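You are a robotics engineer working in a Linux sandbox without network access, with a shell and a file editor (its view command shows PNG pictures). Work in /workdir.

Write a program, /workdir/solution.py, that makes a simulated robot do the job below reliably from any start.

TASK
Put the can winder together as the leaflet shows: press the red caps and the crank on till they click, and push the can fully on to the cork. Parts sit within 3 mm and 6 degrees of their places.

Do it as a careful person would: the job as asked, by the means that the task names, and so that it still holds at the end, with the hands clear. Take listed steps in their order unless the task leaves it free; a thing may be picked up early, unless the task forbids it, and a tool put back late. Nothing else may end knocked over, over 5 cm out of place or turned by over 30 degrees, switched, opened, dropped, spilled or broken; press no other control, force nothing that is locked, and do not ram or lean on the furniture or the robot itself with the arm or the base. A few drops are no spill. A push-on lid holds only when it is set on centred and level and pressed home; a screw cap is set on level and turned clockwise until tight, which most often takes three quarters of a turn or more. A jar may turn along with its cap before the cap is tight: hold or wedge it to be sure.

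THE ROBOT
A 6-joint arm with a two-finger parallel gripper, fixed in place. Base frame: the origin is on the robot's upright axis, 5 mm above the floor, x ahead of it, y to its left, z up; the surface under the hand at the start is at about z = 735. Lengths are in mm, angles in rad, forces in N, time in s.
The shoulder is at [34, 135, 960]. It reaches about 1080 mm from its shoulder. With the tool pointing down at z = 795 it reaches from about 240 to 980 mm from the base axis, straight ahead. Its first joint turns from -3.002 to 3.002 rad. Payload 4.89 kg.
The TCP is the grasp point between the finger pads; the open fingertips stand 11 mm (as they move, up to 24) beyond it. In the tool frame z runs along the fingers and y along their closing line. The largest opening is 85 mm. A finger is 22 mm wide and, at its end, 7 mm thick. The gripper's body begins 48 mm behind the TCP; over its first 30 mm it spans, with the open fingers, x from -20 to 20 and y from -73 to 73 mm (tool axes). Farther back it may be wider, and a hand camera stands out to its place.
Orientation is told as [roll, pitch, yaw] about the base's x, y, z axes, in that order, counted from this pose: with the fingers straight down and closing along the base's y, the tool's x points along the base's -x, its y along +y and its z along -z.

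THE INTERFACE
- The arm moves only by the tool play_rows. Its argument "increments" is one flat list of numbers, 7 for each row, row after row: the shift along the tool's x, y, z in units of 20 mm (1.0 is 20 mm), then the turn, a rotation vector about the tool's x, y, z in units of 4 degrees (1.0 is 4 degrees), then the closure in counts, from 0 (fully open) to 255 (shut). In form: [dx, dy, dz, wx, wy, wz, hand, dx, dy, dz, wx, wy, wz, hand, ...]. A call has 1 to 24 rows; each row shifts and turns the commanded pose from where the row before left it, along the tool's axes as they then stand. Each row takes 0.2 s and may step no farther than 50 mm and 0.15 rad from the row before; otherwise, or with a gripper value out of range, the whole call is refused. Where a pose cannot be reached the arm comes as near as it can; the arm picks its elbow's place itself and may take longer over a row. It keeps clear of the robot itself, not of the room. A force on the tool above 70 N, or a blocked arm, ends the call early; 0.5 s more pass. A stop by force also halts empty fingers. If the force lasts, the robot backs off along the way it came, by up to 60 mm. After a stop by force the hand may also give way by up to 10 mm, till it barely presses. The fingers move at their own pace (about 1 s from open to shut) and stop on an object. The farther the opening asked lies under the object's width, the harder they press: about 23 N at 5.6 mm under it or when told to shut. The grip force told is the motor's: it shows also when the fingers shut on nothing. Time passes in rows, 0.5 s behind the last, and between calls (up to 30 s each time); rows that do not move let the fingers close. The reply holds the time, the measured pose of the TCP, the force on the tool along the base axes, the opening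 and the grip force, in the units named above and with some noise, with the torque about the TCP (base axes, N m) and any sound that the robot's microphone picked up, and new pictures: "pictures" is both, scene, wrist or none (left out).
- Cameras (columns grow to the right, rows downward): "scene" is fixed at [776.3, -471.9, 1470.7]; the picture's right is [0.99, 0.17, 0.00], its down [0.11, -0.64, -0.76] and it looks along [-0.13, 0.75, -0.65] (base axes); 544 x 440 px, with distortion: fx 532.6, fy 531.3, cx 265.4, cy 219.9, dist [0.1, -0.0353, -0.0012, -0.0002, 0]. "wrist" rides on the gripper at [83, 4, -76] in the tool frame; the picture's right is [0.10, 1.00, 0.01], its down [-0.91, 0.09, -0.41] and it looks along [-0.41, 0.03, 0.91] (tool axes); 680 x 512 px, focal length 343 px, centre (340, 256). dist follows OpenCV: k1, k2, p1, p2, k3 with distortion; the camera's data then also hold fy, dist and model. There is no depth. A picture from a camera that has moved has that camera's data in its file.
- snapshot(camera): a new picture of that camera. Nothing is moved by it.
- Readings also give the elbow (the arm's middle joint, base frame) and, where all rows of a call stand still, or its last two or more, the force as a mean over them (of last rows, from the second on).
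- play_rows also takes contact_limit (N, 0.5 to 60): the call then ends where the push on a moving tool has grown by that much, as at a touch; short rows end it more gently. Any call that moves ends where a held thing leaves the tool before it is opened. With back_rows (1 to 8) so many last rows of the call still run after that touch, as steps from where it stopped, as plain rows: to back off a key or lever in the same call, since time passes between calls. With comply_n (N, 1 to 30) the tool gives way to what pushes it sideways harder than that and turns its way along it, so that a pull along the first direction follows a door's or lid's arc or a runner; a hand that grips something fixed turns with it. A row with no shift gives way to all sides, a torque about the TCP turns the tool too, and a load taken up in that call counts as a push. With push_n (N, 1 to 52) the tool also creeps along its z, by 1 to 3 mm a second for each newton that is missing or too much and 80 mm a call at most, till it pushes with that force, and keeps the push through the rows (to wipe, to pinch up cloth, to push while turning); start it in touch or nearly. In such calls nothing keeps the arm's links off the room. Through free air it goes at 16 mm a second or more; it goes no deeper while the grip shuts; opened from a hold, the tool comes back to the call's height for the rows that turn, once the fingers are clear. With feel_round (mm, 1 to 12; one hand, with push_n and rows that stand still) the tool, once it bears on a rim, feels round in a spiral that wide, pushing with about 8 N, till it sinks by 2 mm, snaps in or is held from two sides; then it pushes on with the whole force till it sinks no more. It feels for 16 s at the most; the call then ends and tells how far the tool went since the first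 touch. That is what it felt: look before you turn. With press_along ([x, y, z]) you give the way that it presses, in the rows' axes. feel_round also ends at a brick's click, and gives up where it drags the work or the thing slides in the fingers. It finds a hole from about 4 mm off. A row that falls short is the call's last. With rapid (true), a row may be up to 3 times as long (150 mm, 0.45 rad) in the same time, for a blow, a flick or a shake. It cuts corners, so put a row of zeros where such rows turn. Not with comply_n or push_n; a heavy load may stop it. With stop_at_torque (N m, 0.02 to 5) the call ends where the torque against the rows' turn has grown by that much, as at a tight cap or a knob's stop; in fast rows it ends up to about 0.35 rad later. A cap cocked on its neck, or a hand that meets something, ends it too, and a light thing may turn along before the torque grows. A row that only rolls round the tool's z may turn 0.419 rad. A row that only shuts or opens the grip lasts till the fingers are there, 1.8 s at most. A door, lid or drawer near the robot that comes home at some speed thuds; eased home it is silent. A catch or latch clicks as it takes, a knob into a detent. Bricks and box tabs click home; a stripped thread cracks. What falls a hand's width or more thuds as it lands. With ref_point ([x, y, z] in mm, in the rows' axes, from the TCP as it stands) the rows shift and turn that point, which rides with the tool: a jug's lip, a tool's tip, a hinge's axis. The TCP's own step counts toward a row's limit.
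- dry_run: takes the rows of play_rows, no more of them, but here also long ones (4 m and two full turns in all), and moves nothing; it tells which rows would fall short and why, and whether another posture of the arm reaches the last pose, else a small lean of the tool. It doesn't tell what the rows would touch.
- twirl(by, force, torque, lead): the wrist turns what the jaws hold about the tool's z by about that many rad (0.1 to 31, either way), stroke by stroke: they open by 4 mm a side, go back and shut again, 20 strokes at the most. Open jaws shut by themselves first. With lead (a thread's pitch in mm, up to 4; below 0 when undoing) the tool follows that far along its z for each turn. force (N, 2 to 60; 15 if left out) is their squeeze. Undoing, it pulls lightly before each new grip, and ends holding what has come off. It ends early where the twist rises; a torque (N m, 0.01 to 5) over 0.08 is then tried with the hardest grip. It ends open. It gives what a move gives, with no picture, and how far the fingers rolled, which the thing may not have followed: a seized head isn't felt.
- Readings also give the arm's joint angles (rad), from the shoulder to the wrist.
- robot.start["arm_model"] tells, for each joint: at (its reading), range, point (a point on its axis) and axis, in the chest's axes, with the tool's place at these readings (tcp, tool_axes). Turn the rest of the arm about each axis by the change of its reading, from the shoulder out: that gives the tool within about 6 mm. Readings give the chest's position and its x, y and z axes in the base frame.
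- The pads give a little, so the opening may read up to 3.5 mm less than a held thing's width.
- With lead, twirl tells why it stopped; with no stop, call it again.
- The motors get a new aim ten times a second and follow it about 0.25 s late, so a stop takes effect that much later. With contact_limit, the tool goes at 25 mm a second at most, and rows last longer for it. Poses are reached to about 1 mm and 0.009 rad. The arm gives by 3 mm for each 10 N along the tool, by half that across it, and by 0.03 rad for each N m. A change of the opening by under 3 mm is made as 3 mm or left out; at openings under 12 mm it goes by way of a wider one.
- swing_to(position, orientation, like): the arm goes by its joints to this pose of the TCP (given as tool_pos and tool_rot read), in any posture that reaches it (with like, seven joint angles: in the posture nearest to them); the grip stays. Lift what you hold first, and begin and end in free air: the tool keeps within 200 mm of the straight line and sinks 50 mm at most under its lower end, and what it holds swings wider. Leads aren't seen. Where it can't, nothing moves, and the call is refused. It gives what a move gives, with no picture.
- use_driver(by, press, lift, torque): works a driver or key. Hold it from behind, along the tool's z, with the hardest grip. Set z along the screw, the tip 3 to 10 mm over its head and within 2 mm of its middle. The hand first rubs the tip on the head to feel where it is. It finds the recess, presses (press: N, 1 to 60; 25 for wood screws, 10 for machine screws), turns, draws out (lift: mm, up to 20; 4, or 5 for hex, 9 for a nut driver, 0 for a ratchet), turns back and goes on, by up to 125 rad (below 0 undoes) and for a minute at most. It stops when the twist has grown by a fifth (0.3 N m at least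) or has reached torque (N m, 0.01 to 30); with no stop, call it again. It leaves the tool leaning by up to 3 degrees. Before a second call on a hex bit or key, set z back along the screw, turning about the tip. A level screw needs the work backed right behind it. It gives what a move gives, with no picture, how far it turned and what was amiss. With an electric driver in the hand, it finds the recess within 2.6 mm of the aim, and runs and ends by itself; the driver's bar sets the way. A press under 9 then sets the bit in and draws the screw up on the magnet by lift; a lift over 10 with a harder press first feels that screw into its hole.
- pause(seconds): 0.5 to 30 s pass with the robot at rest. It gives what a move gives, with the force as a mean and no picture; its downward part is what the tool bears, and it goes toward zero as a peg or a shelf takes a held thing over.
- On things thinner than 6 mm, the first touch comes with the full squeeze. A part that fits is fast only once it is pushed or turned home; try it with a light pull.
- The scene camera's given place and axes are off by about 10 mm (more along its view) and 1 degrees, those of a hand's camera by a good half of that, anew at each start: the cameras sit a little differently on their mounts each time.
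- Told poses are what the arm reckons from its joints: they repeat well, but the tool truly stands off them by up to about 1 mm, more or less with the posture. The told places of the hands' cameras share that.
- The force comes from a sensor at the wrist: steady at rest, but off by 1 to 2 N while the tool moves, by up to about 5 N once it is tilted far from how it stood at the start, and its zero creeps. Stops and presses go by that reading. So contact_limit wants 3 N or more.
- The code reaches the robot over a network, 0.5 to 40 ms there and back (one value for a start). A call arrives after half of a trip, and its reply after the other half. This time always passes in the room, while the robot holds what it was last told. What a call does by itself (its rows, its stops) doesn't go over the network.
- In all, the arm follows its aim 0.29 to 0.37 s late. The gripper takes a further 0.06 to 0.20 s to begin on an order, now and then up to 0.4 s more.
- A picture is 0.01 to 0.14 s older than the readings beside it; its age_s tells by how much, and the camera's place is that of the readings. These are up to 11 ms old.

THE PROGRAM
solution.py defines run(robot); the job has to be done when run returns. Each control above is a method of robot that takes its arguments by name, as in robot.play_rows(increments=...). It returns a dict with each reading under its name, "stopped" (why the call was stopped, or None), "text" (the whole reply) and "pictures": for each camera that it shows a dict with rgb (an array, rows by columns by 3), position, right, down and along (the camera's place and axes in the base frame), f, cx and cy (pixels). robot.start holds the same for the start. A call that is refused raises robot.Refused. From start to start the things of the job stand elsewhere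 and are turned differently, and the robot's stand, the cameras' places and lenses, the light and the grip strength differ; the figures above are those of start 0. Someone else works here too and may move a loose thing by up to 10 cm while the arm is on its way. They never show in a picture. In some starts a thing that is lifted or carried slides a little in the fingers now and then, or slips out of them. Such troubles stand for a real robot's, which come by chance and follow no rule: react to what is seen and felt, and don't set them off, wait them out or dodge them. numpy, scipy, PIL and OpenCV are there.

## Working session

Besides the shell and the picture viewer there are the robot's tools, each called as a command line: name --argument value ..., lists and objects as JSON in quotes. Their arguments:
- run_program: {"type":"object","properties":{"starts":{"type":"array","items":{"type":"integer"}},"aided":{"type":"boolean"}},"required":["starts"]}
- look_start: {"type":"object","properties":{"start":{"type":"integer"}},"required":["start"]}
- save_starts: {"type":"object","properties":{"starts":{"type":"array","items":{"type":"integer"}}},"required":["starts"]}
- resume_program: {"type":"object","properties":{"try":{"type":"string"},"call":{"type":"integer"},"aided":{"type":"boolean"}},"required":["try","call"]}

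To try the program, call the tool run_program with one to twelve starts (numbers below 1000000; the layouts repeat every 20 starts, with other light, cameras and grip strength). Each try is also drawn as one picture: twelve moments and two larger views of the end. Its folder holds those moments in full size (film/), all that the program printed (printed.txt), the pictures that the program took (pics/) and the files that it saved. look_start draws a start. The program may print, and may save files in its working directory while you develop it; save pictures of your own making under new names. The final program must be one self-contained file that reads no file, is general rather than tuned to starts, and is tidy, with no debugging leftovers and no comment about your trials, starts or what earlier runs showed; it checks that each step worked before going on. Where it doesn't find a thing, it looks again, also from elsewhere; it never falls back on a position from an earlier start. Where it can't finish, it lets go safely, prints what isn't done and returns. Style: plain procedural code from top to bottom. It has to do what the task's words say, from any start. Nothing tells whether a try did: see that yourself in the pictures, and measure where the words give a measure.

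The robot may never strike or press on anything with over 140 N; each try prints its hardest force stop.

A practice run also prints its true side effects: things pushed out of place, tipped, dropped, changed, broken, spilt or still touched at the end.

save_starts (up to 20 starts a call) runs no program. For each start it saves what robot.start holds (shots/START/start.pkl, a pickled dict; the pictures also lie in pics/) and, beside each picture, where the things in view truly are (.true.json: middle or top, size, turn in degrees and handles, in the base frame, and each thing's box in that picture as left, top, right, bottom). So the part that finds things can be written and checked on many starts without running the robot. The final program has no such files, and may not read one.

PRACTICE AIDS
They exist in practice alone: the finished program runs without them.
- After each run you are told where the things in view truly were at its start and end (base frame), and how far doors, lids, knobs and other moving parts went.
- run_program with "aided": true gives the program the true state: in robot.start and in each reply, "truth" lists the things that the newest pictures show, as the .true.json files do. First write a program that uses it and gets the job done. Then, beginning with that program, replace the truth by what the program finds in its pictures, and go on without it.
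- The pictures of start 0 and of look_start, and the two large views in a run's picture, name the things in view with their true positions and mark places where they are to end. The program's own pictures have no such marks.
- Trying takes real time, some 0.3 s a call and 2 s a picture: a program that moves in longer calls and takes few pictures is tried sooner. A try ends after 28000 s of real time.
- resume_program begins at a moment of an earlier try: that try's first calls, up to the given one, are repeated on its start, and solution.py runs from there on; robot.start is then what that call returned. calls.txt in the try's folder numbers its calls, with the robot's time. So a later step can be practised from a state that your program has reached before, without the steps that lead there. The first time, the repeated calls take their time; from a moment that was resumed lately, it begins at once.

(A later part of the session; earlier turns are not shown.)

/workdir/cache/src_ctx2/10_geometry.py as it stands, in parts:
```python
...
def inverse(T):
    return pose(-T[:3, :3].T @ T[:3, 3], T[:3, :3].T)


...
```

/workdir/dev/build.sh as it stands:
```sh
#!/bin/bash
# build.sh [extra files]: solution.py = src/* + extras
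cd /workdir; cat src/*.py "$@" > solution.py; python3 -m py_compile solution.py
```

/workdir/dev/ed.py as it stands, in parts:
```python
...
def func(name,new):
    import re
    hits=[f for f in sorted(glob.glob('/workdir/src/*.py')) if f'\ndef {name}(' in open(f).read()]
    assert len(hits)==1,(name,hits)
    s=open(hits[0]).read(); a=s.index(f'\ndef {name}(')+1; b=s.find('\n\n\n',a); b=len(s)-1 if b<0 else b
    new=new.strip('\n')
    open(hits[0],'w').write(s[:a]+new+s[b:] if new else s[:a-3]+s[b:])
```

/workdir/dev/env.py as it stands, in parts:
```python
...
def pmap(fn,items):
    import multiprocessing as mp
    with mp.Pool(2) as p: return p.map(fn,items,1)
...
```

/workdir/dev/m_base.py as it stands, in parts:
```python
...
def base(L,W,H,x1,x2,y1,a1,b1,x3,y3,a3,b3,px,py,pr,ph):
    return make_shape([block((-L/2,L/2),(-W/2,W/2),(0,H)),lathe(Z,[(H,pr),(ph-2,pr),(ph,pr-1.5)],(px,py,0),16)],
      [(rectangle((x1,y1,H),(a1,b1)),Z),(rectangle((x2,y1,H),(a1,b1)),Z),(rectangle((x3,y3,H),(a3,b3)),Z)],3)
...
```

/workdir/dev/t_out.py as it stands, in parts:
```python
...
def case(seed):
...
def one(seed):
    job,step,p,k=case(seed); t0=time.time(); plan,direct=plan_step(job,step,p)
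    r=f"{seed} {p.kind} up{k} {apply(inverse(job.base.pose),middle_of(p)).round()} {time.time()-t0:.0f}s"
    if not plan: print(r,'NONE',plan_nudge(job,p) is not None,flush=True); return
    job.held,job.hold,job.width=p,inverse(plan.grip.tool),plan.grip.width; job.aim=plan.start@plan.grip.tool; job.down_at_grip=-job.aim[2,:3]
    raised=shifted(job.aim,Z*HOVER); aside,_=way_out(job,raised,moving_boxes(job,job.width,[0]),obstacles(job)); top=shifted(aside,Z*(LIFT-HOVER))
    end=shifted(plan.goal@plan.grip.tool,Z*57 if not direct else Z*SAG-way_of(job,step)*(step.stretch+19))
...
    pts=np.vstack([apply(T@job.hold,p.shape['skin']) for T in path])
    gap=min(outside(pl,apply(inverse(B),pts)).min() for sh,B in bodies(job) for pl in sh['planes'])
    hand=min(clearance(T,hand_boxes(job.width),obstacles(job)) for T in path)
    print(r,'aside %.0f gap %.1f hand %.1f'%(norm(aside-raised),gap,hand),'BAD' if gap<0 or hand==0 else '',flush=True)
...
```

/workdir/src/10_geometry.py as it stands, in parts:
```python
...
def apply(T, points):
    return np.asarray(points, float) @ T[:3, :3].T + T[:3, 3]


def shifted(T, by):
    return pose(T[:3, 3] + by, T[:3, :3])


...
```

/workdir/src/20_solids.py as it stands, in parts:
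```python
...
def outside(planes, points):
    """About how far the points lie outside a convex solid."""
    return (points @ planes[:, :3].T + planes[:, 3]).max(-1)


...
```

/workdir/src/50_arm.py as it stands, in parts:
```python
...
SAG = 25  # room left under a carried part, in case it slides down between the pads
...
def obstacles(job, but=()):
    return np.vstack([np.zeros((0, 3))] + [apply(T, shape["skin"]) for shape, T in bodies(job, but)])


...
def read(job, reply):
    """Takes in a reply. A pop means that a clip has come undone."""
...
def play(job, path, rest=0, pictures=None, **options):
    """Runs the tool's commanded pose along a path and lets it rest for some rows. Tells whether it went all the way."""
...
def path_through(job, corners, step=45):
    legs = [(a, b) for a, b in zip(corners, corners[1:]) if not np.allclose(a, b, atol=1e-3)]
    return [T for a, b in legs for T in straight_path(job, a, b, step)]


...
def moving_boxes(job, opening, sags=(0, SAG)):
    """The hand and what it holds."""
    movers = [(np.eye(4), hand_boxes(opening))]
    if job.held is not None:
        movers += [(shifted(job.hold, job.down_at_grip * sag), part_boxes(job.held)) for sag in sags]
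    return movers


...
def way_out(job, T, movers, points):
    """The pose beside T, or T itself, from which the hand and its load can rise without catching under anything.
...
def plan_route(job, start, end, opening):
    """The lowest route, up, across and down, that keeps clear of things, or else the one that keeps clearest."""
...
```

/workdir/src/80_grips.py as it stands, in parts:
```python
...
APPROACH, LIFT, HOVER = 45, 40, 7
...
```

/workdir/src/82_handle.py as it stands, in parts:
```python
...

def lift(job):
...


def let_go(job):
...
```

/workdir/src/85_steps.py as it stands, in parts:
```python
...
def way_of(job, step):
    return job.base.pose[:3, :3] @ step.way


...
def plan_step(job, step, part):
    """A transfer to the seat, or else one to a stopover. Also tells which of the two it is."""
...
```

```bash
cd /workdir && cat src/60_views.py src/70_survey.py src/75_track.py; cat dev/t_out.py dev/brief.py dev/ed.py
```

```text
# ---------------------------------------------------------------- looking


def make_view(picture):
    axes = Rotation.from_matrix(np.array([picture["right"], picture["down"], picture["along"]]).T).as_matrix()
    rgb, f, centre = picture["rgb"], picture["f"], np.array([picture["cx"], picture["cy"]]) - 0.5
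    if picture.get("dist") is not None:
        lens = np.array([[f, 0, centre[0]], [0, picture["fy"], centre[1]], [0, 0, 1]])
        plain = np.array([[f, 0, centre[0]], [0, f, centre[1]], [0, 0, 1]])
        rgb = cv2.undistort(rgb, lens, np.asarray(picture["dist"], float), None, plain)
    frame = np.zeros(rgb.shape[:2], bool)
    frame[5:-5, 5:-5] = True
    told = pose(picture["position"], axes)
    return dict(told=told, camera=told, f=f, centre=centre, frame=frame, clear=frame,
                tones=cv2.GaussianBlur(rgb.astype(np.float32), (0, 0), 0.7))


def correct_view(job, view, margin=3):
    """Applies the camera's calibration to a hand view and blanks out the fingers."""
    view["camera"] = view["told"] @ job.camera_error
    clear = view["frame"].astype(np.uint8)
    for corners in box_corners(hand_boxes(view["opening"])[:8] + [[-margin], [margin]]):
        cv2.fillConvexPoly(clear, cv2.convexHull(pixels(view, apply(view["tool"], corners)).astype(np.int32)), 0)
    view["clear"] = clear > 0
    return view


def hand_view(job):
    """What the hand camera sees now."""
    if "wrist" not in (job.reply.get("pictures") or {}):
        play(job, [], rest=1, pictures="wrist")
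    view = make_view(job.reply["pictures"]["wrist"])
    view.update(tool=job.tool, opening=job.reply["grip_width"])
    return correct_view(job, view)


def aimed_at(job, target, distance, bearing, dip):
    """The tool pose from which the hand camera looks at the target along a bearing, dipped below the level."""
    sight = job.mount[:3, :3] @ unit(Z - 0.15 * Y)
    T = turn(Z * bearing) @ turn(Y * (dip - np.arctan2(sight[2], -sight[0]))) @ TOOL_DOWN
    return shifted(T, target - apply(T, job.mount[:3, 3] + sight * distance))


def viewpoint(job, target, distance, bearing, dip, lowest=15, subject=None):
    """A free, reachable pose with an open line of sight to the target, as like the one asked for as may be."""
    points = obstacles(job)
    changes = itertools.product((0, 30, 60, 110), np.arange(-165, 181, 15), np.arange(-40, 21, 10))
    for farther, swung, dipped in sorted(changes, key=lambda c: (c[0] / 40) ** 2 + (c[1] / 30) ** 2 + (c[2] / 12) ** 2):
        if not 20 * DEG <= dip + dipped * DEG <= 90 * DEG:
            continue
        T = aimed_at(job, target, distance + farther, bearing + swung * DEG, dip + dipped * DEG)
        boxes = hand_boxes(FULL_OPENING)
        if not (reachable(job, T) and inside_room(job, T) and ground_clearance(job, T, boxes) > lowest):
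            continue
        eye = (T @ job.mount)[:3, 3]
        line = np.array([eye, target + unit(eye - target) * 40])
        lines = [(shape, apply(inverse(placed), line)) for shape, placed in bodies(job, but=[subject])]
        if subject is not None and any(hidden(shape, ends[0], ends[1:], 3)[0] for shape, ends in lines):
            continue
        if clearance(T, boxes, points) > 15:
            return T
    return None


def inside_room(job, T):
    """Whether the wrist stays over the work place, off the walls beside and behind it."""
    x, y, _ = apply(inverse(job.board) @ T, (0, 0, -job.arm.tool))
    return x > -500 and y < 270


def look_at(job, target, distance, bearing, dip, **limits):
    """A list with one view of the target, or an empty one. The bearing is counted from the board's x axis."""
    T = viewpoint(job, target, distance, bearing * DEG + heading(job.board[:3, 0]), dip * DEG, **limits)
    if T is None:
        return []
    travel(job, T, pictures="wrist")
    return [hand_view(job)]


# ---------------------------------------------------------------- finding the work place

TABLE_HEIGHT_GUESS = 738  # only for aiming the first looks; the true height is measured


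def rough_board(job, views):
    """Rough pose of the work board: the long dark blue patch on the table, its y axis away from the robot."""
    cell = 10
    cells = grid(np.arange(-700, 1400, cell), np.arange(-1300, 1300, cell)) + Z * (TABLE_HEIGHT_GUESS + BOARD_THICKNESS)
    votes, counts = 0, 0
    for view in views:
        red, green, blue = np.log(view["tones"] + 8).transpose(2, 0, 1)
        uv = pixels(view, cells)
        seen = in_sight(view, uv)
        blueness = sample(blue + 0.5 * green - 1.7 * red, uv)
        dull, deep = np.percentile(blueness[seen], (40, 97))
        votes, counts = votes + seen * (np.clip((blueness - dull) / (deep - dull), 0, 1) - 0.3), counts + seen
    votes = (votes / np.maximum(counts, 1)).astype(np.float32)
    offsets = grid(*[np.arange(-480, 481, cell)] * 2)
    half = job.shapes["board"]["high"][:2]
    trials = []
    for yaw in np.arange(0, 180, 2) * DEG:
        local = apply(turn(-Z * yaw), offsets)[..., :2]
        stencil = 2.0 * (abs(local) < half).all(2) - (abs(local) < half + 50).all(2)
        stencil[(abs(local) < job.shapes["base"]["high"][:2]).all(2)] = -1
        match = cv2.filter2D(votes, -1, stencil, borderType=cv2.BORDER_CONSTANT)
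        trials.append((match.max(), pose(cells.reshape(-1, 3)[match.argmax()]) @ turn(Z * yaw)))
    board = max(trials, key=lambda trial: trial[0])[1]
    return board if board[:3, 1] @ board[:3, 3] > 0 else board @ turn(Z * np.pi)


def make_thing(job, kind, T=None):
    thing = SimpleNamespace(kind=kind, shape=job.shapes[kind], pose=T, step=None, home=False)
    job.things.append(thing)
    return thing


SURVEY = (  # aim on the board, distance, bearing and dip in degrees
    ((10, 10, 30), 430, 90, 65), ((-300, 0, 0), 400, 135, 65), ((-300, 0, 0), 380, 80, 75),
    ((10, 10, 30), 270, 10, 50), ((10, 10, 30), 215, 90, 80), ((10, 10, 30), 270, 90, 40),
    ((10, 10, 30), 270, 170, 50), ((250, -20, 0), 420, 90, 70), ((330, 0, 0), 420, 20, 70))
OUTSKIRTS = (
    ((400, 250, 0), 420, 70, 55), ((520, 50, 0), 450, 20, 50), ((480, -200, 0), 450, 0, 60),
    ((200, -280, 0), 420, 0, 80), ((-100, -280, 0), 420, 0, 80), ((-400, -220, 0), 420, 150, 75),
    ((-400, 220, 0), 420, 110, 60))


def survey_views(job, stations):
    views = []
    for aim, distance, bearing, dip in stations:
        views += look_at(job, apply(job.board, aim), distance, bearing, dip, lowest=135)
    return views


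def calibrate(job, views):
    """Finds the base's pose, the kit's scale and the error in the hand camera's told pose, all from the base."""
    shape = kit_shapes(1)["base"]
    guess, radius, turns, sightings = job.board @ pose(BASE_ON_BOARD), 100, np.arange(-10, 11, 2), []
    for view in views:
        if in_sight(view, pixels(view, apply(guess, job.shapes["base"]["points"]))).mean() < 0.35:
            continue
        poses = [guess @ pose(Z * lift) @ turn(Z * a * DEG) for a in turns for lift in (-20, -10, 0, 10, 20)]
        T, quality = max((fit_pose(job.shapes["base"], T, [view], (20, 20, 20, 0.02, 0.02, 0.05), (8, 6, 4, 3, 2))
                          for T in best_placings(job.shapes["base"], poses, radius, [view], keep=3)),
                         key=lambda fit: fit[1])
        DEBUG("sighting", quality, T[:3, 3], heading(T[:3, 0]) / DEG)
        if quality > 0.65:
            sightings.append((view, pixels(view, apply(T, shape["corners"][:8] * job.scale))))
            if len(sightings) == 1:
                guess, radius, turns = pose(T[:3, 3]) @ turn(Z * heading(T[:3, 0])), 60, (-1.5, 0, 1.5)
    if len(sightings) < 4:
        return None
    spread = np.array([50, 50, 50, 0.0005, 0.0005, 0.1, 0.05, 8, 8, 8, 0.015, 0.015, 0.015])

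    def placing(x, view):
        camera = view["told"] @ pose(x[7:10]) @ turn(x[10:])
        return inverse(camera) @ nudged(guess, x, guess[:3, 3]) @ scaling(job.scale + x[6])

    def misses(x):
        gaps = [project(view, apply(placing(x, view), shape["corners"][:8])) - uv for view, uv in sightings]
        return np.r_[np.ravel(gaps), x / spread]

    rough = least_squares(misses, np.zeros(13), loss="soft_l1", x_scale=spread).x
    x, quality = refine(shape, views, lambda x, view: placing(rough + x, view), spread, (4, 3, 2, 2))
    x += rough
    if quality < 0.6:
        return None
    job.scale, job.camera_error = job.scale + x[6], pose(x[7:10]) @ turn(x[10:])
    job.shapes, job.mount = kit_shapes(job.scale), job.mount @ job.camera_error
    base = nudged(guess, x, guess[:3, 3])
    DEBUG('calibrate', len(sightings), quality, x[6:10], x[10:] / DEG)
    return pose(base[:3, 3]) @ turn(Z * heading(base[:3, 0]))


def hues_at(views, points):
    samples = []
    for view in views:
        uv = pixels(view, points)
        samples.extend(sample(view["tones"], uv)[in_sight(view, uv)])
    return np.median(hues(np.array(samples)), axis=1)


def map_fixtures(job, base, views):
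    """Enters the base, the board with its cradles and the leaflet, and notes the colours of board and table."""
    job.things = []
    job.base = make_thing(job, "base", base)
    job.board, _ = fit_pose(job.shapes["board"], base @ pose(-np.array(BASE_ON_BOARD) * job.scale), views,
                            (20, 20, 0.01, 1e-5, 1e-5, 0.03), (12, 8, 4, 2), bodies(job))
    make_thing(job, "cradles", job.board)
    shape = job.shapes["leaflet"]
    behind = job.board @ pose((0, job.shapes["board"]["high"][1] + 20, -BOARD_THICKNESS * job.scale))
    T = best_placings(shape, [behind @ turn(Z * a * DEG) for a in range(-6, 7)], 90, views, bodies(job))[0]
    T, _ = fit_pose(shape, T, views, (9, 9, 2, 0.01, 0.001, 0.02), others=bodies(job))
    DEBUG('leaflet', _, (inverse(behind) @ T)[:3, 3])
    job.leaflet = make_thing(job, "leaflet", T)
    job.work_board = make_thing(job, "board", job.board)
    job.board_hues = hues_at(views, apply(job.board, grid(np.r_[-350:-140:10, 160:350:10], np.arange(-120, 121, 10))))
    job.table_hues = hues_at(views, apply(job.board, grid(np.arange(-450, 451, 20), np.arange(-250, -160, 20))))


# ---------------------------------------------------------------- keeping track of things


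def middle_of(thing):
    return apply(thing.pose, thing.shape["middle"])


def offset(part, A, B):
    """How far apart two poses of a part are, in mm and in degrees, allowing for its symmetry."""
    kind, change = KINDS[part.kind], inverse(A) @ B
    distance = norm(apply(change, part.shape["middle"]) - part.shape["middle"])
    if kind["order"] > 2:
        return distance, angle_between(change[:3, :3] @ kind["axis"], kind["axis"]) / DEG
    return distance, min(norm(rotvec_of(T)) for T in equals(part, change)) / DEG


def look_around(job, target, distance, bearings=(50, 130), dip=55, **limits):
    now = heading((inverse(job.board) @ job.tool)[:3, 0] * -1) / DEG
    bearings = bearings if abs(bearings[0] - now) < abs(bearings[-1] - now) else bearings[::-1]
    return [view for bearing in bearings for view in look_at(job, target, distance, bearing, dip, **limits)]


def follow_loose(job, views, but):
    """Notes the new place of any other loose part that has been moved."""
    for part in job.things:
        if part.kind in KINDS and part is not but and part.step is None and part.pose is not None:
            if len(showing(views, middle_of(part))) > 1 and fit_loose(job, part, part.pose, views)[0] < PLAUSIBLE:
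                quality, T = search(job, part, views, middle_of(part), 150, depth=2)[0]
                DEBUG('follow', part.kind, quality, T is not None and np.round(offset(part, T, part.pose), 1))
                part.pose = T if quality > SURE else part.pose


def close_look(job, part, T):
    """Looks from close up for a part that is thought to be at the pose T. Tells whether it was found."""
    last = part.pose
    for bearings in ((50, 130), (20, 90, 160), (0, 70, 110, 180)):
        part.pose = T
        views = look_around(job, middle_of(part), 200, bearings, subject=part, lowest=60)
        quality, T = search(job, part, views, middle_of(part), 150)[0]
        DEBUG('locate', part.kind, len(views), quality, T is not None and np.round(offset(part, T, part.pose), 1))
        SHOW(job, views, part, T)
        if quality < PLAUSIBLE:
            break
        moved, turned = offset(part, T, part.pose)
        confirmed = len(bearings) > 3 and quality > 0.52 and moved < 2 and turned < 4
        if confirmed or (quality > SURE and moved < 30):
            part.pose = T
            follow_loose(job, views, but=part)
            return True
    part.pose = last
    return False


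def locate(job, part, astray):
    """Finds a loose part from close up; where it isn't, or has gone astray, looks farther and farther afield."""
    aim_fingers(job, FULL_OPENING)
    if part.pose is not None and not astray and close_look(job, part, part.pose):
        return True
    last = middle_of(job.base if part.pose is None else part)
    for stations in (None, SURVEY, OUTSKIRTS + SURVEY):
        DEBUG('WIDE' if stations else 'around')
        views = survey_views(job, stations) if stations else look_around(job, last, 340, (20, 90, 160), 65, lowest=135)
        visited, enough = [], 0.35 if stations else PLAUSIBLE
        for comb in (False, True):
            finds = search(job, part, views, last, np.inf if stations else 300, depth=0 if comb else 8, comb=comb)
            stations or SHOW(job, views, part, finds[0][1] if finds[0][1] is not None else job.base.pose)  # DEBUG
            for quality, T in finds:
                if quality > enough and all(offset(part, T, other)[0] > 30 for other in visited):
                    visited.append(T)
                    if close_look(job, part, T):
                        return True
    return False


def move_base(job, T):
    """Enters a new pose for the base and all that is mounted on it."""
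    change = T @ inverse(job.base.pose)
    for thing in job.things:
        if thing.step or thing is job.base:
            thing.pose = change @ thing.pose


def track_base(job, views):
    """Refits the base, which slides if it is pushed hard. Tells whether it was found."""
    shape, spread, reaches = job.base.shape, (3, 3, 0.5, 1e-4, 1e-4, 0.02), (10, 6, 4, 2.5, 2)
    others = bodies(job, but=[job.base, job.work_board]) + ([(job.held.shape, job.tool @ job.hold)] if job.held else [])
    fits = [fit_pose(shape, job.base.pose, views, spread, reaches, others)]
    if fits[0][1] < 0.75 and views:
        turned = [job.base.pose @ turn(Z * angle * DEG) for angle in range(-30, 31, 2)]
        fits += [fit_pose(shape, T, views, spread, reaches, others)
                 for T in best_placings(shape, turned, 110, views, others, keep=4)]
    T, quality = max(fits, key=lambda fit: fit[1])
    DEBUG('base', quality, len(fits), (inverse(job.base.pose) @ T)[:3, 3], rotvec_of(inverse(job.base.pose) @ T)[2] / DEG)
    if quality > SURE:
        move_base(job, T)
    return quality > SURE


def halved(view):
    tones, frame = cv2.pyrDown(view["tones"]), view["frame"][::2, ::2]
    return dict(camera=view["camera"], f=view["f"] / 2, centre=view["centre"] / 2, clear=frame, tones=tones)


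def fit_hold(job, views):
    """The held part's pose in the hand and how well it fits. The part may have slid down or swung between the pads.

    Only edges that lie on the same pixels in all the views count, as those of the background move. The part's
    size is left a little free, because rounded edges make it look smaller."""
    part, tool, opening = job.held, views[-1]["tool"], views[-1]["opening"]
    view = dict(halved(views[-1]), layers=[halved(view) for view in views])
    fingers = [(make_shape(list(box_corners(hand_boxes(opening + 2)[:8])), spacing=50), tool)]
    to_camera, pads, middle = inverse(view["camera"]) @ tool, Z * (fingertip(opening) - 10), part.shape["middle"]
    downs = unit(np.array([job.down_at_grip, -tool[2, :3]]) * [1, 0, 1])
    down = unit(downs.sum(0))
    directions = np.array([down, np.cross(Y, down), Y])
    spread = (2, 0.4 + 1.5 * angle_between(*downs), 0.5, 0.01, 0.025, 0.01, 0.02)

    def slid(hold, x):
        return nudged(hold, np.r_[x[:3] @ directions, x[3:6]], pads)

    def fit_from(slide, swing):
        hold = slid(job.hold, np.array([slide, 0, 0, 0, swing * DEG, 0]))
        x, quality = refine(part.shape, [view],
                            lambda x, _: to_camera @ slid(hold, x) @ pose(-x[6] * middle) @ scaling(1 + x[6]),
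                            spread, (5, 3, 2), fingers)
        return quality - np.sqrt(offset(part, hold, job.hold)) @ (0.012, 0.028), quality, slid(hold, x)

    fits = []
    for slides, swings in (((0, -3, 3, 6, 9, 12), range(-12, 13, 4)), (range(-12, 45, 4), range(-44, 45, 4))):
        if not fits or max(fit[1] for fit in fits) < 0.68:
            fits += [fit_from(slide, swing) for slide in slides for swing in swings]
    _, quality, hold = max(fits, key=lambda fit: fit[0])
    DEBUG('hold', fits[0][1], quality, apply(hold, middle) - apply(job.hold, middle), rotvec_of(hold @ inverse(job.hold)) / DEG)
    SHOW(job, [dict(views[-1], clear=views[-1]['frame'])], job.held, tool @ hold, views)
    return hold, quality
from env import *
# parts dropped on or beside the base: is the carried part's real path free of everything else?
from t_drop import F
def case(seed):
    rng=np.random.default_rng(seed)
    while True:
        job=load_state(F[rng.integers(len(F))]); job.held=None
        step=next((s for s in STEPS if all(t.step is not s for t in job.things)),None)
        P=[t for t in job.things if step and t.kind==step.kind and not t.step and t.pose is not None]
        if P and step.kind in('cap','crank','can','guide','spool') and (step.kind!='cap' or rng.random()<.5): break
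    p=P[0]
    while True:
        c=apply(job.base.pose,(rng.uniform(-190,110),rng.normal(-30,35),0)); c[2]=surface_height(job,c)
        ups=KINDS[p.kind]['ups']; w={'guide':[0,6,3],'crank':[3,3,3,2,1,.2],'cap':[3,3,1,.2],'can':[8,1,1]}.get(p.kind,[1]*len(ups)); k=rng.choice(len(ups),p=np.array(w)/sum(w))
        T=resting_pose(job,p,ups[k],rng.uniform(0,7)); T=shifted(T,c-apply(T,p.shape['middle'])*[1,1,0]); pts=apply(T,p.shape['skin'])+Z*0.3
        if not any((outside(pl,apply(inverse(B),pts))<0).any() for sh,B in bodies(job,but=[p]) for pl in sh['planes']): break
    p.pose=T; return job,step,p,k
def one(seed):
    job,step,p,k=case(seed); t0=time.time(); plan,direct=plan_step(job,step,p)
    r=f"{seed} {p.kind} up{k} {apply(inverse(job.base.pose),middle_of(p)).round()} {time.time()-t0:.0f}s"
    if not plan: print(r,'NONE',plan_nudge(job,p) is not None,flush=True); return
    job.held,job.hold,job.width=p,inverse(plan.grip.tool),plan.grip.width; job.aim=plan.start@plan.grip.tool; job.down_at_grip=-job.aim[2,:3]
    raised=shifted(job.aim,Z*HOVER); aside,_=way_out(job,raised,moving_boxes(job,job.width,[0]),obstacles(job)); top=shifted(aside,Z*(LIFT-HOVER))
    end=shifted(plan.goal@plan.grip.tool,Z*57 if not direct else Z*SAG-way_of(job,step)*(step.stretch+19))
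    path=path_through(job,[raised,aside,top]+plan_route(job,top,end,job.width),5)
    pts=np.vstack([apply(T@job.hold,p.shape['skin']) for T in path])
    gap=min(outside(pl,apply(inverse(B),pts)).min() for sh,B in bodies(job) for pl in sh['planes'])
    hand=min(clearance(T,hand_boxes(job.width),obstacles(job)) for T in path)
    print(r,'aside %.0f gap %.1f hand %.1f'%(norm(aside-raised),gap,hand),'BAD' if gap<0 or hand==0 else '',flush=True)
if __name__=='__main__': pmap(one,range(int(sys.argv[1]),int(sys.argv[2])))

import sys,re,glob,numpy as np
for d in sorted(sum((glob.glob(f'/workdir/runs/{a}*') for a in sys.argv[1:]),[]),key=lambda f:int(f.split('start')[1])):
    out=[];F=0;fin='';last=None
    for l in open(d+'/log.txt'):
        n=l.split(']')[0][1:]
        if last and ' push ' not in l and 'POP' not in l:
            out.append(last); last=None; F=0
        if '=====' in l: out.append('|'+l.split('===== ')[1].replace('twine ','')[:3]); F=0; kind=out[-1]
        elif ' push ' in l:
            v=re.findall(r'\[([^\]]*)\]',l); f=np.linalg.norm([float(x) for x in v[2].split()]); F=max(F,f)
            if kind[1]=='c' or F>14: last=f'{F:.0f}N'+('' if 'None' in l else l.split('] ')[-1].split()[0][0])
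        elif 'NOT HOME' in l: out.append(f'NH@{n}')
        elif ' hold ' in l:
            v=re.findall(r'\[([^\]]*)\]',l); a,b=(np.linalg.norm([float(x) for x in w.split()]) for w in v[1:3]); q=float(l.split()[3])
            if a>2 or b>2.5 or q<.6: out.append(f'h@{n}({a:.0f},{b:.0f}d'+(f',q{q}' if q<.6 else '')+')')
        elif ' plan False' in l: out.append(f'stop@{n}'+('NONE' if 'None' in l else ''))
        elif ' locate ' in l and ('False' in l or float(l.split()[4])<.62 or float(l.split('[')[2].split()[0])>10): out.append(f'loc@{n}:{l.split()[4][1:]}')
        elif ' follow ' in l and float(l.split()[3])>.62 and float(l.split('[')[2].split()[0])>5: out.append(f'fol@{n}{l.split()[2]}')
        elif ' pregrasp ' in l and float(l.split()[2])<.5: out.append(f'pre@{n}:{l.split()[2]}')
        elif ' check ' in l and float(l.split('[')[1].split()[-2])<.5: out.append(f'chk@{n}{l.split()[2][:3]}')
        elif ' stopped ' in l and 'changed' not in l and 'left the' not in l: out.append(f'STOP@{n}')
        elif 'FINAL' in l: fin=l.split('FINAL')[1].strip()
        elif re.match(r'\[\d+\] [A-Z]{3}',l): out.append(l.split()[1].replace('TRUE_UP','TU')+(l.split()[2][:3] if len(l.split())>2 and l.split()[2]!='True' else '')+'@'+n)
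    print(d.split('/')[-1],' '.join(out),'\n    ',fin,'>>',open(d+'/printed.txt').read().strip()[-200:].replace('The can winder is assembled.','OK'))
import glob
def sub(old,new,count=1):
    hits=[f for f in sorted(glob.glob('/workdir/src/*.py')) if old in open(f).read()]
    assert len(hits)==1 or (count==0 and hits),(old,hits)
    for f in hits:
        s=open(f).read(); assert count==0 or s.count(old)==count,(old,s.count(old))
        open(f,'w').write(s.replace(old,new))
def func(name,new):
    import re
    hits=[f for f in sorted(glob.glob('/workdir/src/*.py')) if f'\ndef {name}(' in open(f).read()]
    assert len(hits)==1,(name,hits)
    s=open(hits[0]).read(); a=s.index(f'\ndef {name}(')+1; b=s.find('\n\n\n',a); b=len(s)-1 if b<0 else b
    new=new.strip('\n')
    open(hits[0],'w').write(s[:a]+new+s[b:] if new else s[:a-3]+s[b:])
```

```bash
cd /workdir && python3 - <<'E'
import sys; sys.path.insert(0,'dev')
from ed import *
func('lift','''
def lift(job):
    """Raises the part just taken, first drawing it out close to the ground if something is over it."""
    aside, _ = way_out(job, shifted(job.aim, Z * HOVER), moving_boxes(job, job.width, [0]), obstacles(job))
    corners = [shifted(job.aim, Z * 2), shifted(aside, Z * (2 - HOVER)), shifted(aside, Z * (LIFT - HOVER))]
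    play(job, path_through(job, [job.aim] + corners, step=10))
''')
s=open('dev/t_out.py').read()
s=s.replace("path_through(job,[raised,aside,top]","path_through(job,[shifted(raised,-5*Z),shifted(aside,-5*Z),top]")
open('dev/t_out.py','w').write(s)
E
dev/build.sh dev/x_debug.py; cat dev/env.py; cd dev; time timeout 560 python3 t_out.py 0 60 | sort -n
```

```text
import glob,json,pickle,sys,time,os
os.environ["OPENBLAS_NUM_THREADS"]="1"
for _f in sorted(glob.glob('/workdir/src/*.py')): exec(compile(open(_f).read(),_f,'exec'))
sys.path.insert(0,'/workdir/dev'); from mont import mont
np.set_printoptions(suppress=True,linewidth=200,precision=2)
cv2.setNumThreads(1)
def true_base(s):
    for k in (s%20,s%20+20):
        for c in('scene','wrist'):
            for t in json.load(open(f'/workdir/shots/{k}/pics/000_{c}.true.json'))['things']:
                if t['name']=='winder base': return pose([*t['centre'][:2],t['foot_top_z'][0]])@turn(Z*t['yaw']*DEG),t['size'][0]/240
    return None,None
def draw(v,items,r=None,size=375,others=(),text=None,full=False):
    U=[]
    for shape,T in items:
        M=inverse(v['camera'])@T
        ch,o=visible_edges(shape,M,v,others); U.append(project(v,apply(M,shape['points'][ch])))
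    uv=np.vstack(U)
    box=pixels(v,apply(items[0][1],items[0][0]['corners']))
    c=(box.min(0)+box.max(0))/2; r=r or min(340,np.ptp(box,axis=0).max()/2+12); h=size
    if full: c=v['centre']; r=340; h=size*512//680
    k=size/2/r
    A=np.array([[-k,0,size/2+k*c[0]],[0,-k,h/2+k*c[1]]])
    im=cv2.warpAffine((255*(v['tones'][...,::-1]/255)**0.8).astype(np.uint8),A,(size,h),flags=cv2.INTER_CUBIC)
    for p in uv@A[:,:2].T+A[:,2]: cv2.circle(im,tuple((p*16).round().astype(int)),10,(0,255,0),-1,cv2.LINE_AA,4)
    if text: cv2.putText(im,text,(3,14),0,0.5,(0,255,255),1)
    return im
def DEBUG(*a): 
    if os.environ.get('V'): print(*[round(float(x),3) if isinstance(x,(float,np.floating)) else x for x in a])
def SHOW(*a,**k): pass
SURVEYS=sorted(glob.glob('/workdir/runs/*/survey.pkl'),key=lambda f:int(f.split('start')[1].split('/')[0]))
def load_survey(f):
    D=pickle.load(open(f,'rb'))
    job=SimpleNamespace(arm=SimpleNamespace(**D['arm']),scale=0.965,shapes=kit_shapes(0.965),camera_error=np.eye(4),closure=0,things=[],held=None,board=D['board'],mount=D['mount'])
    for v in D['views']:
        v['tones']=v['tones'].astype(np.float32); v['frame']=np.zeros(v['tones'].shape[:2],bool); v['frame'][5:-5,5:-5]=True; correct_view(job,v,8)
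    g=lambda T:T['things'] if isinstance(T,dict) else T
    T=list(g(D['truth']))
    T+=[t for t in g(D['truth2']) if not any(u['name']==t['name'] for u in T)]
    return int(f.split('start')[1].split('/')[0]),job,D['views'],T
def pmap(fn,items):
    import multiprocessing as mp
    with mp.Pool(2) as p: return p.map(fn,items,1)
KIND={'slotted post':'post','winder spindle':'spindle','edged can':'can','twine spool':'spool','green twine guide':'guide','red post cap':'cap','crank':'crank'}
def load_cal(f):
    s,job,views,T=load_survey(f)
    job.scale,job.camera_error,job.mount,B=pickle.load(open(f'/workdir/cache/cal{s}.pkl','rb'))
    job.shapes=kit_shapes(job.scale); job.board=B@pose(-np.array(BASE_ON_BOARD)*job.scale)
    for v in views: correct_view(job,v)
    return s,job,views,T,B
def load_show(f):
    D=pickle.load(open(f,'rb')); job=SimpleNamespace(**D['job'],things=[],held=None); job.shapes=kit_shapes(job.scale)
    for v in D['views']: v['tones']=v['tones'].astype(np.float32)
    for k,P,m in D['things']:
        t=make_thing(job,k,P); t.step=next((s for s in STEPS if s.name==m),None)
        if k=='base': job.base=t
        if k=='leaflet': job.leaflet=t
        if k=='board': job.work_board=t
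    return job,D['views'],job.things[D['part']],D['T'],D['truth']
def FINAL(job): pass
def load_state(f):
    d,_=pickle.load(open(f,'rb')); job=SimpleNamespace(**d); job.shapes=kit_shapes(job.scale)
    for t in job.things: t.shape=job.shapes[t.kind]; t.step=next((s for s in STEPS if s.name==getattr(t,'step',None)),None)
    for st,t in zip(STEPS,getattr(job,'done',[])): t.step=st
    return job
0 can up0 [ 91. -52.  55.] 51s aside 110 gap -1.0 hand 7.1 BAD
1 crank up4 [ 95. -18.  52.] 10s aside 20 gap 2.0 hand 12.5 
2 crank up3 [-159.   -1.   15.] 11s aside 20 gap 2.8 hand 15.1 
3 crank up0 [ 50. -50.  41.] 22s aside 75 gap 0.4 hand 1.4 
4 can up0 [-37.  28.  51.] 4s aside 0 gap 6.5 hand 9.2 
5 crank up5 [-176.   -4.   32.] 1s aside 0 gap 6.8 hand 21.9 
6 can up0 [ -87. -119.   24.] 3s aside 0 gap 6.6 hand 4.8 
7 can up0 [ 79. -40.  51.] 4s aside 45 gap 1.4 hand 8.9 
8 cap up0 [  47. -111.    8.] 1s aside 0 gap 5.6 hand 10.7 
9 cap up0 [ 68. -21.  37.] 20s aside 45 gap 1.2 hand 4.1 
10 guide up1 [ 97. -56.  38.] 6s aside 45 gap 1.9 hand 10.2 
11 guide up1 [-40.  13.  36.] 12s aside 0 gap 2.7 hand 7.0 
12 guide up1 [94. -4. 36.] 4s aside 20 gap 2.1 hand 6.8 
13 guide up1 [67.  4. 39.] 10s aside 20 gap 0.8 hand 2.8 
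14 crank up0 [-18.  63.  42.] 1s aside 0 gap 6.6 hand 9.8 
15 crank up1 [-146.  -12.   11.] 0s aside 0 gap 4.0 hand 9.6 
16 spool up0 [-61.   6.  55.] 2s aside 20 gap 1.9 hand 7.4 
17 cap up0 [-114. -110.    8.] 1s aside 0 gap 6.7 hand 16.1 
18 spool up1 [ 94. -12.  55.] 30s NONE True
19 cap up1 [-172.   -6.    8.] 8s aside 0 gap 6.8 hand 6.4 
20 can up0 [-52.  19.  53.] 5s aside 0 gap 4.4 hand 15.5 
21 spool up0 [-41. -12.  58.] 87s NONE True
22 guide up2 [106.   3.  43.] 3s aside 20 gap 1.9 hand 7.0 
23 cap up0 [   6. -104.    8.] 4s aside 20 gap 2.0 hand 7.2 
24 guide up1 [-146.   11.    8.] 6s aside 0 gap 1.3 hand 5.4 
25 cap up0 [-125. -110.    8.] 1s aside 0 gap 6.7 hand 7.8 
26 guide up2 [-120.   10.   44.] 1s aside 0 gap 6.8 hand 6.0 
27 cap up2 [-154.  -68.   12.] 1s aside 0 gap 6.7 hand 15.0 
28 can up0 [ 73. -71.  55.] 54s aside 45 gap -6.1 hand 5.7 BAD
29 crank up1 [-184.  -20.   11.] 1s aside 0 gap 6.8 hand 7.9 
30 cap up1 [-162.  -37.    8.] 7s aside 0 gap 6.7 hand 13.5 
31 cap up0 [105. -51.  36.] 2s aside 20 gap 2.1 hand 9.6 
32 spool up1 [-52. -52.  56.] 27s NONE True
33 spool up0 [-184.  -11.   30.] 0s aside 20 gap 2.0 hand 9.8 
34 cap up2 [ 80. -23.  40.] 5s aside 20 gap 1.8 hand 1.2 
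35 cap up0 [91. -4. 36.] 12s aside 20 gap -0.9 hand 7.1 BAD
36 guide up2 [-164.    7.   12.] 3s aside 0 gap 6.8 hand 16.7 
37 cap up0 [ -55. -120.    8.] 1s aside 0 gap 6.7 hand 9.7 
38 cap up1 [61. 23. 37.] 8s aside 20 gap 2.0 hand 4.3 
39 guide up2 [-45.  41.  43.] 3s aside 0 gap 6.7 hand 9.2 
40 can up0 [-108.   23.   53.] 9s aside 0 gap 6.9 hand 7.7 
41 guide up1 [-166.   29.    8.] 3s aside 0 gap 6.8 hand 11.2 
42 guide up2 [-58.  -4.  43.] 5s aside 45 gap 1.9 hand 10.5 
43 cap up1 [-184.  -62.    8.] 6s aside 0 gap 6.7 hand 14.1 
44 cap up0 [-68.  10.  36.] 5s aside 20 gap 2.2 hand 8.4 
45 crank up3 [-31. -25.  42.] 22s NONE True
46 cap up1 [ 74. -12.  36.] 7s aside 45 gap 1.9 hand 4.1 
47 cap up0 [-159.  -79.    8.] 1s aside 20 gap 2.0 hand 5.2 
48 guide up1 [23.  9. 36.] 4s aside 20 gap 2.0 hand 8.8 
49 crank up1 [ 78. -31.  39.] 1s aside 45 gap 1.7 hand 2.0 
50 spool up1 [60. -7. 55.] 33s NONE True
51 spool up0 [-78.  27.  55.] 1s aside 0 gap 6.6 hand 21.3 
52 guide up1 [101. -23.  36.] 5s aside 45 gap 2.1 hand 8.7 
53 crank up4 [26.  1. 55.] 14s aside 45 gap 1.9 hand 9.3 
54 spool up0 [-166.   31.   29.] 0s aside 0 gap 6.7 hand 11.1 
55 spool up1 [-43. -14.  52.] 27s NONE True
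56 can up0 [-185.   33.   23.] 2s aside 0 gap 6.8 hand 25.0 
57 cap up0 [62. 17. 36.] 1s aside 0 gap 1.9 hand 5.3 
58 crank up0 [-148.   -4.   11.] 2s aside 20 gap 2.0 hand 6.3 
59 can up2 [102.  46.  62.] 4s aside 20 gap 1.9 hand 15.4 
real	5m51.563s
user	11m25.022s
sys	0m1.483s
```

```bash
cd /workdir/dev && cat > /tmp/o.py <<'E'
import sys; sys.path.insert(0,'/workdir/dev')
from t_out import *
import env
def two(seed):
    job,step,p,k=case(seed); plan,direct=plan_step(job,step,p)
    os.environ['V']='1'
    job.held,job.hold,job.width=p,inverse(plan.grip.tool),plan.grip.width; job.aim=plan.start@plan.grip.tool; job.down_at_grip=-job.aim[2,:3]
    raised=shifted(job.aim,Z*HOVER); aside,_=way_out(job,raised,moving_boxes(job,job.width,[0]),obstacles(job)); top=shifted(aside,Z*(LIFT-HOVER))
    end=shifted(plan.goal@plan.grip.tool,Z*57 if not direct else Z*SAG-way_of(job,step)*(step.stretch+19))
    path=path_through(job,[shifted(raised,-5*Z),shifted(aside,-5*Z),top]+plan_route(job,top,end,job.width),5)
    Bi=inverse(job.base.pose); out=[f'seed {seed} direct {direct} axis {(Bi@p.pose)[:3,0]}']
    for T in path:
        pts=apply(T@job.hold,p.shape['skin'])
        g=min((outside(pl,apply(inverse(t.pose),pts)).min(),t.kind) for t in job.things if t is not p and t.pose is not None for pl in t.shape['planes'])
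        if g[0]<0: out.append(f"{apply(Bi@T@job.hold,p.shape['middle'])} {g}")
    print('\n'.join(out))
pmap(two,[28,35])
E
python3 /tmp/o.py
```

```text
WAYOUT 82.442 [ 17.32 -10.     0.  ] 2.256 2.256
seed 35 direct False axis [ 0.76  0.65 -0.  ]
[94.38 -3.47 38.03] (np.float64(-0.850855579106991), 'base')
[98.31 -2.75 38.03] (np.float64(-0.8507267205141886), 'base')
[102.25  -2.04  38.03] (np.float64(-0.8507276529649914), 'base')
[106.18  -1.32  38.03] (np.float64(-0.8508577944068918), 'base')
[110.12  -0.61  38.03] (np.float64(-0.1370616996061642), 'base')
WAYOUT 5390.239 [-31.82 -31.82   0.  ] 11.819 11.819
seed 28 direct False axis [ 0.99 -0.13 -0.  ]
[ 72.51 -75.45  57.89] (np.float64(-6.114830887197613), 'base')
[ 71.95 -79.92  57.89] (np.float64(-3.7024756147099964), 'base')
[ 71.39 -84.38  57.89] (np.float64(-1.3815872995718195), 'base')
[ 70.83 -88.85  57.89] (np.float64(-0.5919053440239139), 'base')
```

```bash
cd /workdir && dev/build.sh dev/x_debug.py && cat dev/x_debug.py
```

```text
import pickle, time, os
np.set_printoptions(suppress=True,linewidth=200,precision=2)
_LOG=open('log.txt','w'); _N=[0]
def DEBUG(*a):
    print(f'[{_N[0]}]',*[round(float(x),2) if isinstance(x,(float,np.floating)) else x for x in a],file=_LOG,flush=True)
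class Counted:
    def __init__(s,r): s.r=r; s.start=r.start; s.Refused=r.Refused; s.log=open('replies.txt','w')
    def __getattr__(s,n):
        f=getattr(s.r,n)
        def g(**k):
            _N[0]+=1; assert _N[0]<750,'too long'; r=f(**k)
            print(f'[{_N[0]}]',n,{a:b for a,b in k.items() if a!='increments'},len(k.get('increments',()))//7,' | '.join(l for l in r['text'].split('\n') if not l.startswith(('joint','elbow','chest'))),file=s.log,flush=True)
            return r
        return g
def SAVE(job,name):
    import copy; d=copy.deepcopy({k:v for k,v in vars(job).items() if k not in('robot','reply','shapes')})
    for t in d['things']: t.shape=None; t.step=t.step and t.step.name
    pickle.dump((d,_N[0]),open(f'state_{_N[0]}_{name}.pkl','wb'))
def LOAD(robot,path):
    d,_N[0]=pickle.load(open(path,'rb')); job=SimpleNamespace(robot=robot,**d); job.clicked=False; read(job,robot.start); job.aim=d.get('aim',job.tool); job.shapes=kit_shapes(job.scale); [setattr(t,'shape',job.shapes[t.kind]) for t in job.things]; fix_steps(job); return job
_S=[0]
def SHOW(job,views,part,T,allv=None):
    for v in views:
        size=420; items=[(part.shape,T if T is not None else part.pose)]
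        box=pixels(v,apply(items[0][1],part.shape['corners'])); c=(box.min(0)+box.max(0))/2; r=min(340,np.ptp(box,axis=0).max()/2+45)
        if r==340: c=v['centre']
        k=size/2/r; A=np.array([[-k,0,size/2+k*c[0]],[0,-k,size/2+k*c[1]]])
        im=cv2.warpAffine((255*(v['tones'][...,::-1]/255)**0.8).astype(np.uint8),A,(size,size),flags=cv2.INTER_CUBIC)
        for (shape,P),col,oth in ((items[0],(0,255,0),bodies(job,but=[part,job.work_board])),((job.base.shape,job.base.pose),(255,255,0),items+bodies(job,but=[part,job.base,job.work_board]))):
            M=inverse(v['camera'])@P; ch,_=visible_edges(shape,M,v,oth)
            for p in project(v,apply(M,shape['points'][ch]))@A[:,:2].T+A[:,2]: cv2.circle(im,tuple((p*16).round().astype(int).tolist()),10,col,-1,cv2.LINE_AA,4)
        cv2.putText(im,f'{_S[0]} [{_N[0]}]',(3,14),0,0.5,(0,255,255),1)
        cv2.imwrite(f's{_S[0]:03d}_{part.kind}@{_N[0]}.jpg',im); _S[0]+=1
    pickle.dump(dict(views=[{k:(x.round().astype(np.uint8) if k=='tones' else x) for k,x in v.items() if isinstance(k,str)} for v in allv or views],T=T,part=job.things.index(part) if False else [t is part for t in job.things].index(True),
        things=[(t.kind,t.pose,t.step and t.step.name) for t in job.things],job={k:x for k,x in vars(job).items() if k in('scale','board','board_hues','table_hues','hold','tool','camera_error','mount','arm')},truth=job.reply.get('truth')),open(f'{"h" if allv else "d"}{_S[0]-1:03d}_{part.kind}@{_N[0]}.pkl','wb'))
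NAMES={'post':'slotted post','spindle':'winder spindle','can':'edged can','spool':'twine spool','guide':'green twine guide','cap':'red post cap','crank':'crank','base':'winder base'}
def TRUTH(job,kind):
    T=job.reply.get('truth') or []
    T=T['things'] if isinstance(T,dict) else T
    for t in T:
        if t['name']==NAMES[kind]: DEBUG('  truth',kind,apply(inverse(job.base.pose),t['centre'])/job.scale,t['yaw']-heading(job.base.pose[:3,0])/DEG,t['size'],(np.array(t['foot_top_z'])-job.base.pose[2,3])/job.scale,{k:v for k,v in t.items() if k not in('name','centre','yaw','size','foot_top_z','box')})
def FINAL(job):
    T=job.reply.get('truth') or []
    T=T['things'] if isinstance(T,dict) else T
    b=[t for t in T if t['name']=='winder base']
    if not b: return
    B=pose([*b[0]['centre'][:2],job.base.pose[2,3]],job.base.pose[:3,:3]); out=[]
    for st in STEPS:
        want=np.array(st.seat)*job.scale+job.shapes[st.kind]['middle']
        E=[apply(inverse(B),t['centre'])-want for t in T if t['name']==NAMES[st.kind]]
        out.append(f"{st.kind[:3]} "+(','.join(f'{x:.0f}' for x in min(E,key=np.linalg.norm)) if E else '?'))
    DEBUG('FINAL',' '.join(out).replace('-0','0'))
def fix_steps(job):
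    if hasattr(job,'done'):
        for t in job.things: t.step=None; t.home=False
        for st,t in zip(STEPS,job.done): t.step=st.name; t.home=True
        job.down_at_grip=Z
    for t in job.things: t.step=next((s for s in STEPS if s.name==t.step),None)
def AUTOLOAD(robot,pattern):
    import glob
    c=[f for f in glob.glob('/workdir/runs/'+pattern) if np.linalg.norm(pickle.load(open(f,'rb'))[0]['tool'][:3,3]-robot.start['tool_pos'])<0.8]
    DEBUG('load',sorted(c)[-1]); return LOAD(robot,sorted(c)[-1])
```

run_program --starts '[152,158,58,72]' --aided true

```text
start 152: the program ran to its end; ended at 676 s after 302 calls; force stops 0; side effects: none; picture: runs/024_start152/film.png
truly, at the start (base frame, mm): slotted post middle [882.0, 329.0, 790.0], turned -82.0 degrees; slotted post middle [953.0, 316.0, 790.0], turned -121.0 degrees; winder spindle middle [400.0, 508.0, 763.0], turned -130.0 degrees; edged can middle [777.0, 204.0, 763.0], turned 50.0 degrees; twine spool middle [818.0, 325.0, 768.0], turned -9.0 degrees; green twine guide middle [888.0, 173.0, 783.0], turned 143.0 degrees; red post cap middle [461.0, 714.0, 747.0], turned 80.0 degrees; red post cap middle [543.0, 692.0, 743.0], turned -116.0 degrees; crank middle [539.0, 581.0, 751.0], turned 19.0 degrees; winder base middle [660.0, 416.0, 778.0], turned -40.0 degrees; blue work board middle [647.0, 414.0, 749.0], turned -40.0 degrees
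truly, at the end (base frame, mm): slotted post middle [633.0, 390.0, 801.0], turned -40.0 degrees; slotted post middle [567.0, 444.0, 801.0], turned 140.0 degrees; winder spindle middle [620.0, 400.0, 838.0], turned 50.0 degrees; edged can middle [677.0, 353.0, 838.0], turned -134.0 degrees; twine spool middle [739.0, 401.0, 796.0], turned -34.0 degrees; green twine guide middle [695.0, 444.0, 794.0], turned 140.0 degrees; red post cap middle [567.0, 444.0, 851.0], turned -40.0 degrees; red post cap middle [633.0, 390.0, 851.0], turned 140.0 degrees; crank middle [534.0, 472.0, 817.0], turned -128.0 degrees; winder base middle [660.0, 416.0, 778.0], turned -40.0 degrees; blue work board middle [647.0, 415.0, 749.0], turned -40.0 degrees; can winder leaflet middle [821.0, 592.0, 864.0], turned -40.0 degrees
The can winder is assembled.

start 158: the program ran to its end; ended at 821 s after 324 calls; force stops 0; side effects: none; picture: runs/024_start158/film.png
truly, at the start (base frame, mm): slotted post middle [384.0, -299.0, 741.0], turned -155.0 degrees; slotted post middle [827.0, -411.0, 741.0], turned -23.0 degrees; winder spindle middle [531.0, 94.0, 763.0], turned 179.0 degrees; edged can middle [525.0, -394.0, 763.0], turned -1.0 degrees; twine spool middle [621.0, -354.0, 768.0], turned 45.0 degrees; green twine guide middle [589.0, -474.0, 783.0], turned -78.0 degrees; red post cap middle [487.0, -99.0, 748.0], turned -115.0 degrees; red post cap middle [610.0, 191.0, 748.0], turned -77.0 degrees; crank middle [651.0, 37.0, 751.0], turned -10.0 degrees; winder base middle [620.0, -170.0, 778.0], turned -91.0 degrees; blue work board middle [610.0, -160.0, 750.0], turned -91.0 degrees; can winder leaflet middle [862.0, -166.0, 864.0], turned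 -91.0 degrees
truly, at the end (base frame, mm): slotted post middle [582.0, -164.0, 802.0], turned -92.0 degrees; slotted post middle [584.0, -78.0, 802.0], turned -91.0 degrees; winder spindle middle [583.0, -148.0, 839.0], turned -1.0 degrees; edged can middle [581.0, -223.0, 839.0], turned 177.0 degrees; twine spool middle [658.0, -242.0, 797.0], turned 31.0 degrees; green twine guide middle [663.0, -180.0, 795.0], turned -92.0 degrees; red post cap middle [584.0, -78.0, 852.0], turned -91.0 degrees; red post cap middle [582.0, -164.0, 852.0], turned -92.0 degrees; crank middle [585.0, -35.0, 818.0], turned -3.0 degrees; winder base middle [620.0, -170.0, 778.0], turned -91.0 degrees; blue work board middle [611.0, -160.0, 750.0], turned -91.0 degrees; can winder leaflet middle [862.0, -166.0, 864.0], turned -91.0 degrees
The can winder is assembled.

start 58: the program ran to its end; ended at 686 s after 322 calls; force stops 0; side effects: none; picture: runs/024_start58/film.png
truly, at the start (base frame, mm): slotted post middle [377.0, -290.0, 741.0], turned -125.0 degrees; slotted post middle [842.0, -428.0, 741.0], turned 7.0 degrees; winder spindle middle [531.0, 94.0, 763.0], turned 179.0 degrees; edged can middle [525.0, -394.0, 763.0], turned -2.0 degrees; twine spool middle [621.0, -354.0, 768.0], turned 45.0 degrees; green twine guide middle [589.0, -474.0, 783.0], turned -78.0 degrees; red post cap middle [487.0, -99.0, 748.0], turned -115.0 degrees; red post cap middle [610.0, 191.0, 748.0], turned -77.0 degrees; crank middle [651.0, 37.0, 751.0], turned -10.0 degrees
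truly, at the end (base frame, mm): slotted post middle [584.0, -79.0, 802.0], turned -92.0 degrees; slotted post middle [582.0, -164.0, 802.0], turned -92.0 degrees; winder spindle middle [583.0, -148.0, 839.0], turned -1.0 degrees; edged can middle [581.0, -223.0, 839.0], turned 177.0 degrees; twine spool middle [658.0, -242.0, 797.0], turned 32.0 degrees; green twine guide middle [663.0, -180.0, 795.0], turned -91.0 degrees; red post cap middle [582.0, -164.0, 852.0], turned -91.0 degrees; red post cap middle [584.0, -79.0, 852.0], turned -92.0 degrees; crank middle [586.0, -35.0, 818.0], turned -130.0 degrees; winder base middle [620.0, -170.0, 778.0], turned -91.0 degrees; blue work board middle [610.0, -160.0, 750.0], turned -91.0 degrees; can winder leaflet middle [864.0, -166.0, 864.0], turned -91.0 degrees
The can winder is assembled.

start 72: the program ran to its end; ended at 619 s after 286 calls; force stops 0; side effects: none; picture: runs/024_start72/film.png
truly, at the start (base frame, mm): slotted post middle [882.0, 329.0, 790.0], turned -82.0 degrees; slotted post middle [953.0, 316.0, 790.0], turned -121.0 degrees; winder spindle middle [400.0, 508.0, 763.0], turned -130.0 degrees; edged can middle [777.0, 204.0, 763.0], turned 50.0 degrees; twine spool middle [818.0, 325.0, 768.0], turned -9.0 degrees; green twine guide middle [888.0, 173.0, 783.0], turned 143.0 degrees; red post cap middle [461.0, 714.0, 747.0], turned 80.0 degrees; red post cap middle [543.0, 692.0, 743.0], turned -117.0 degrees; crank middle [539.0, 581.0, 751.0], turned 19.0 degrees
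truly, at the end (base frame, mm): slotted post middle [633.0, 390.0, 801.0], turned -40.0 degrees; slotted post middle [567.0, 444.0, 801.0], turned 140.0 degrees; winder spindle middle [621.0, 400.0, 838.0], turned 50.0 degrees; edged can middle [678.0, 353.0, 838.0], turned -132.0 degrees; twine spool middle [740.0, 401.0, 796.0], turned -19.0 degrees; green twine guide middle [695.0, 443.0, 794.0], turned 140.0 degrees; red post cap middle [567.0, 444.0, 851.0], turned -39.0 degrees; red post cap middle [633.0, 390.0, 851.0], turned 140.0 degrees; crank middle [535.0, 472.0, 817.0], turned 46.0 degrees; winder base middle [660.0, 416.0, 778.0], turned -40.0 degrees; blue work board middle [647.0, 414.0, 749.0], turned -40.0 degrees; can winder leaflet middle [821.0, 592.0, 864.0], turned -40.0 degrees
The can winder is assembled.
```

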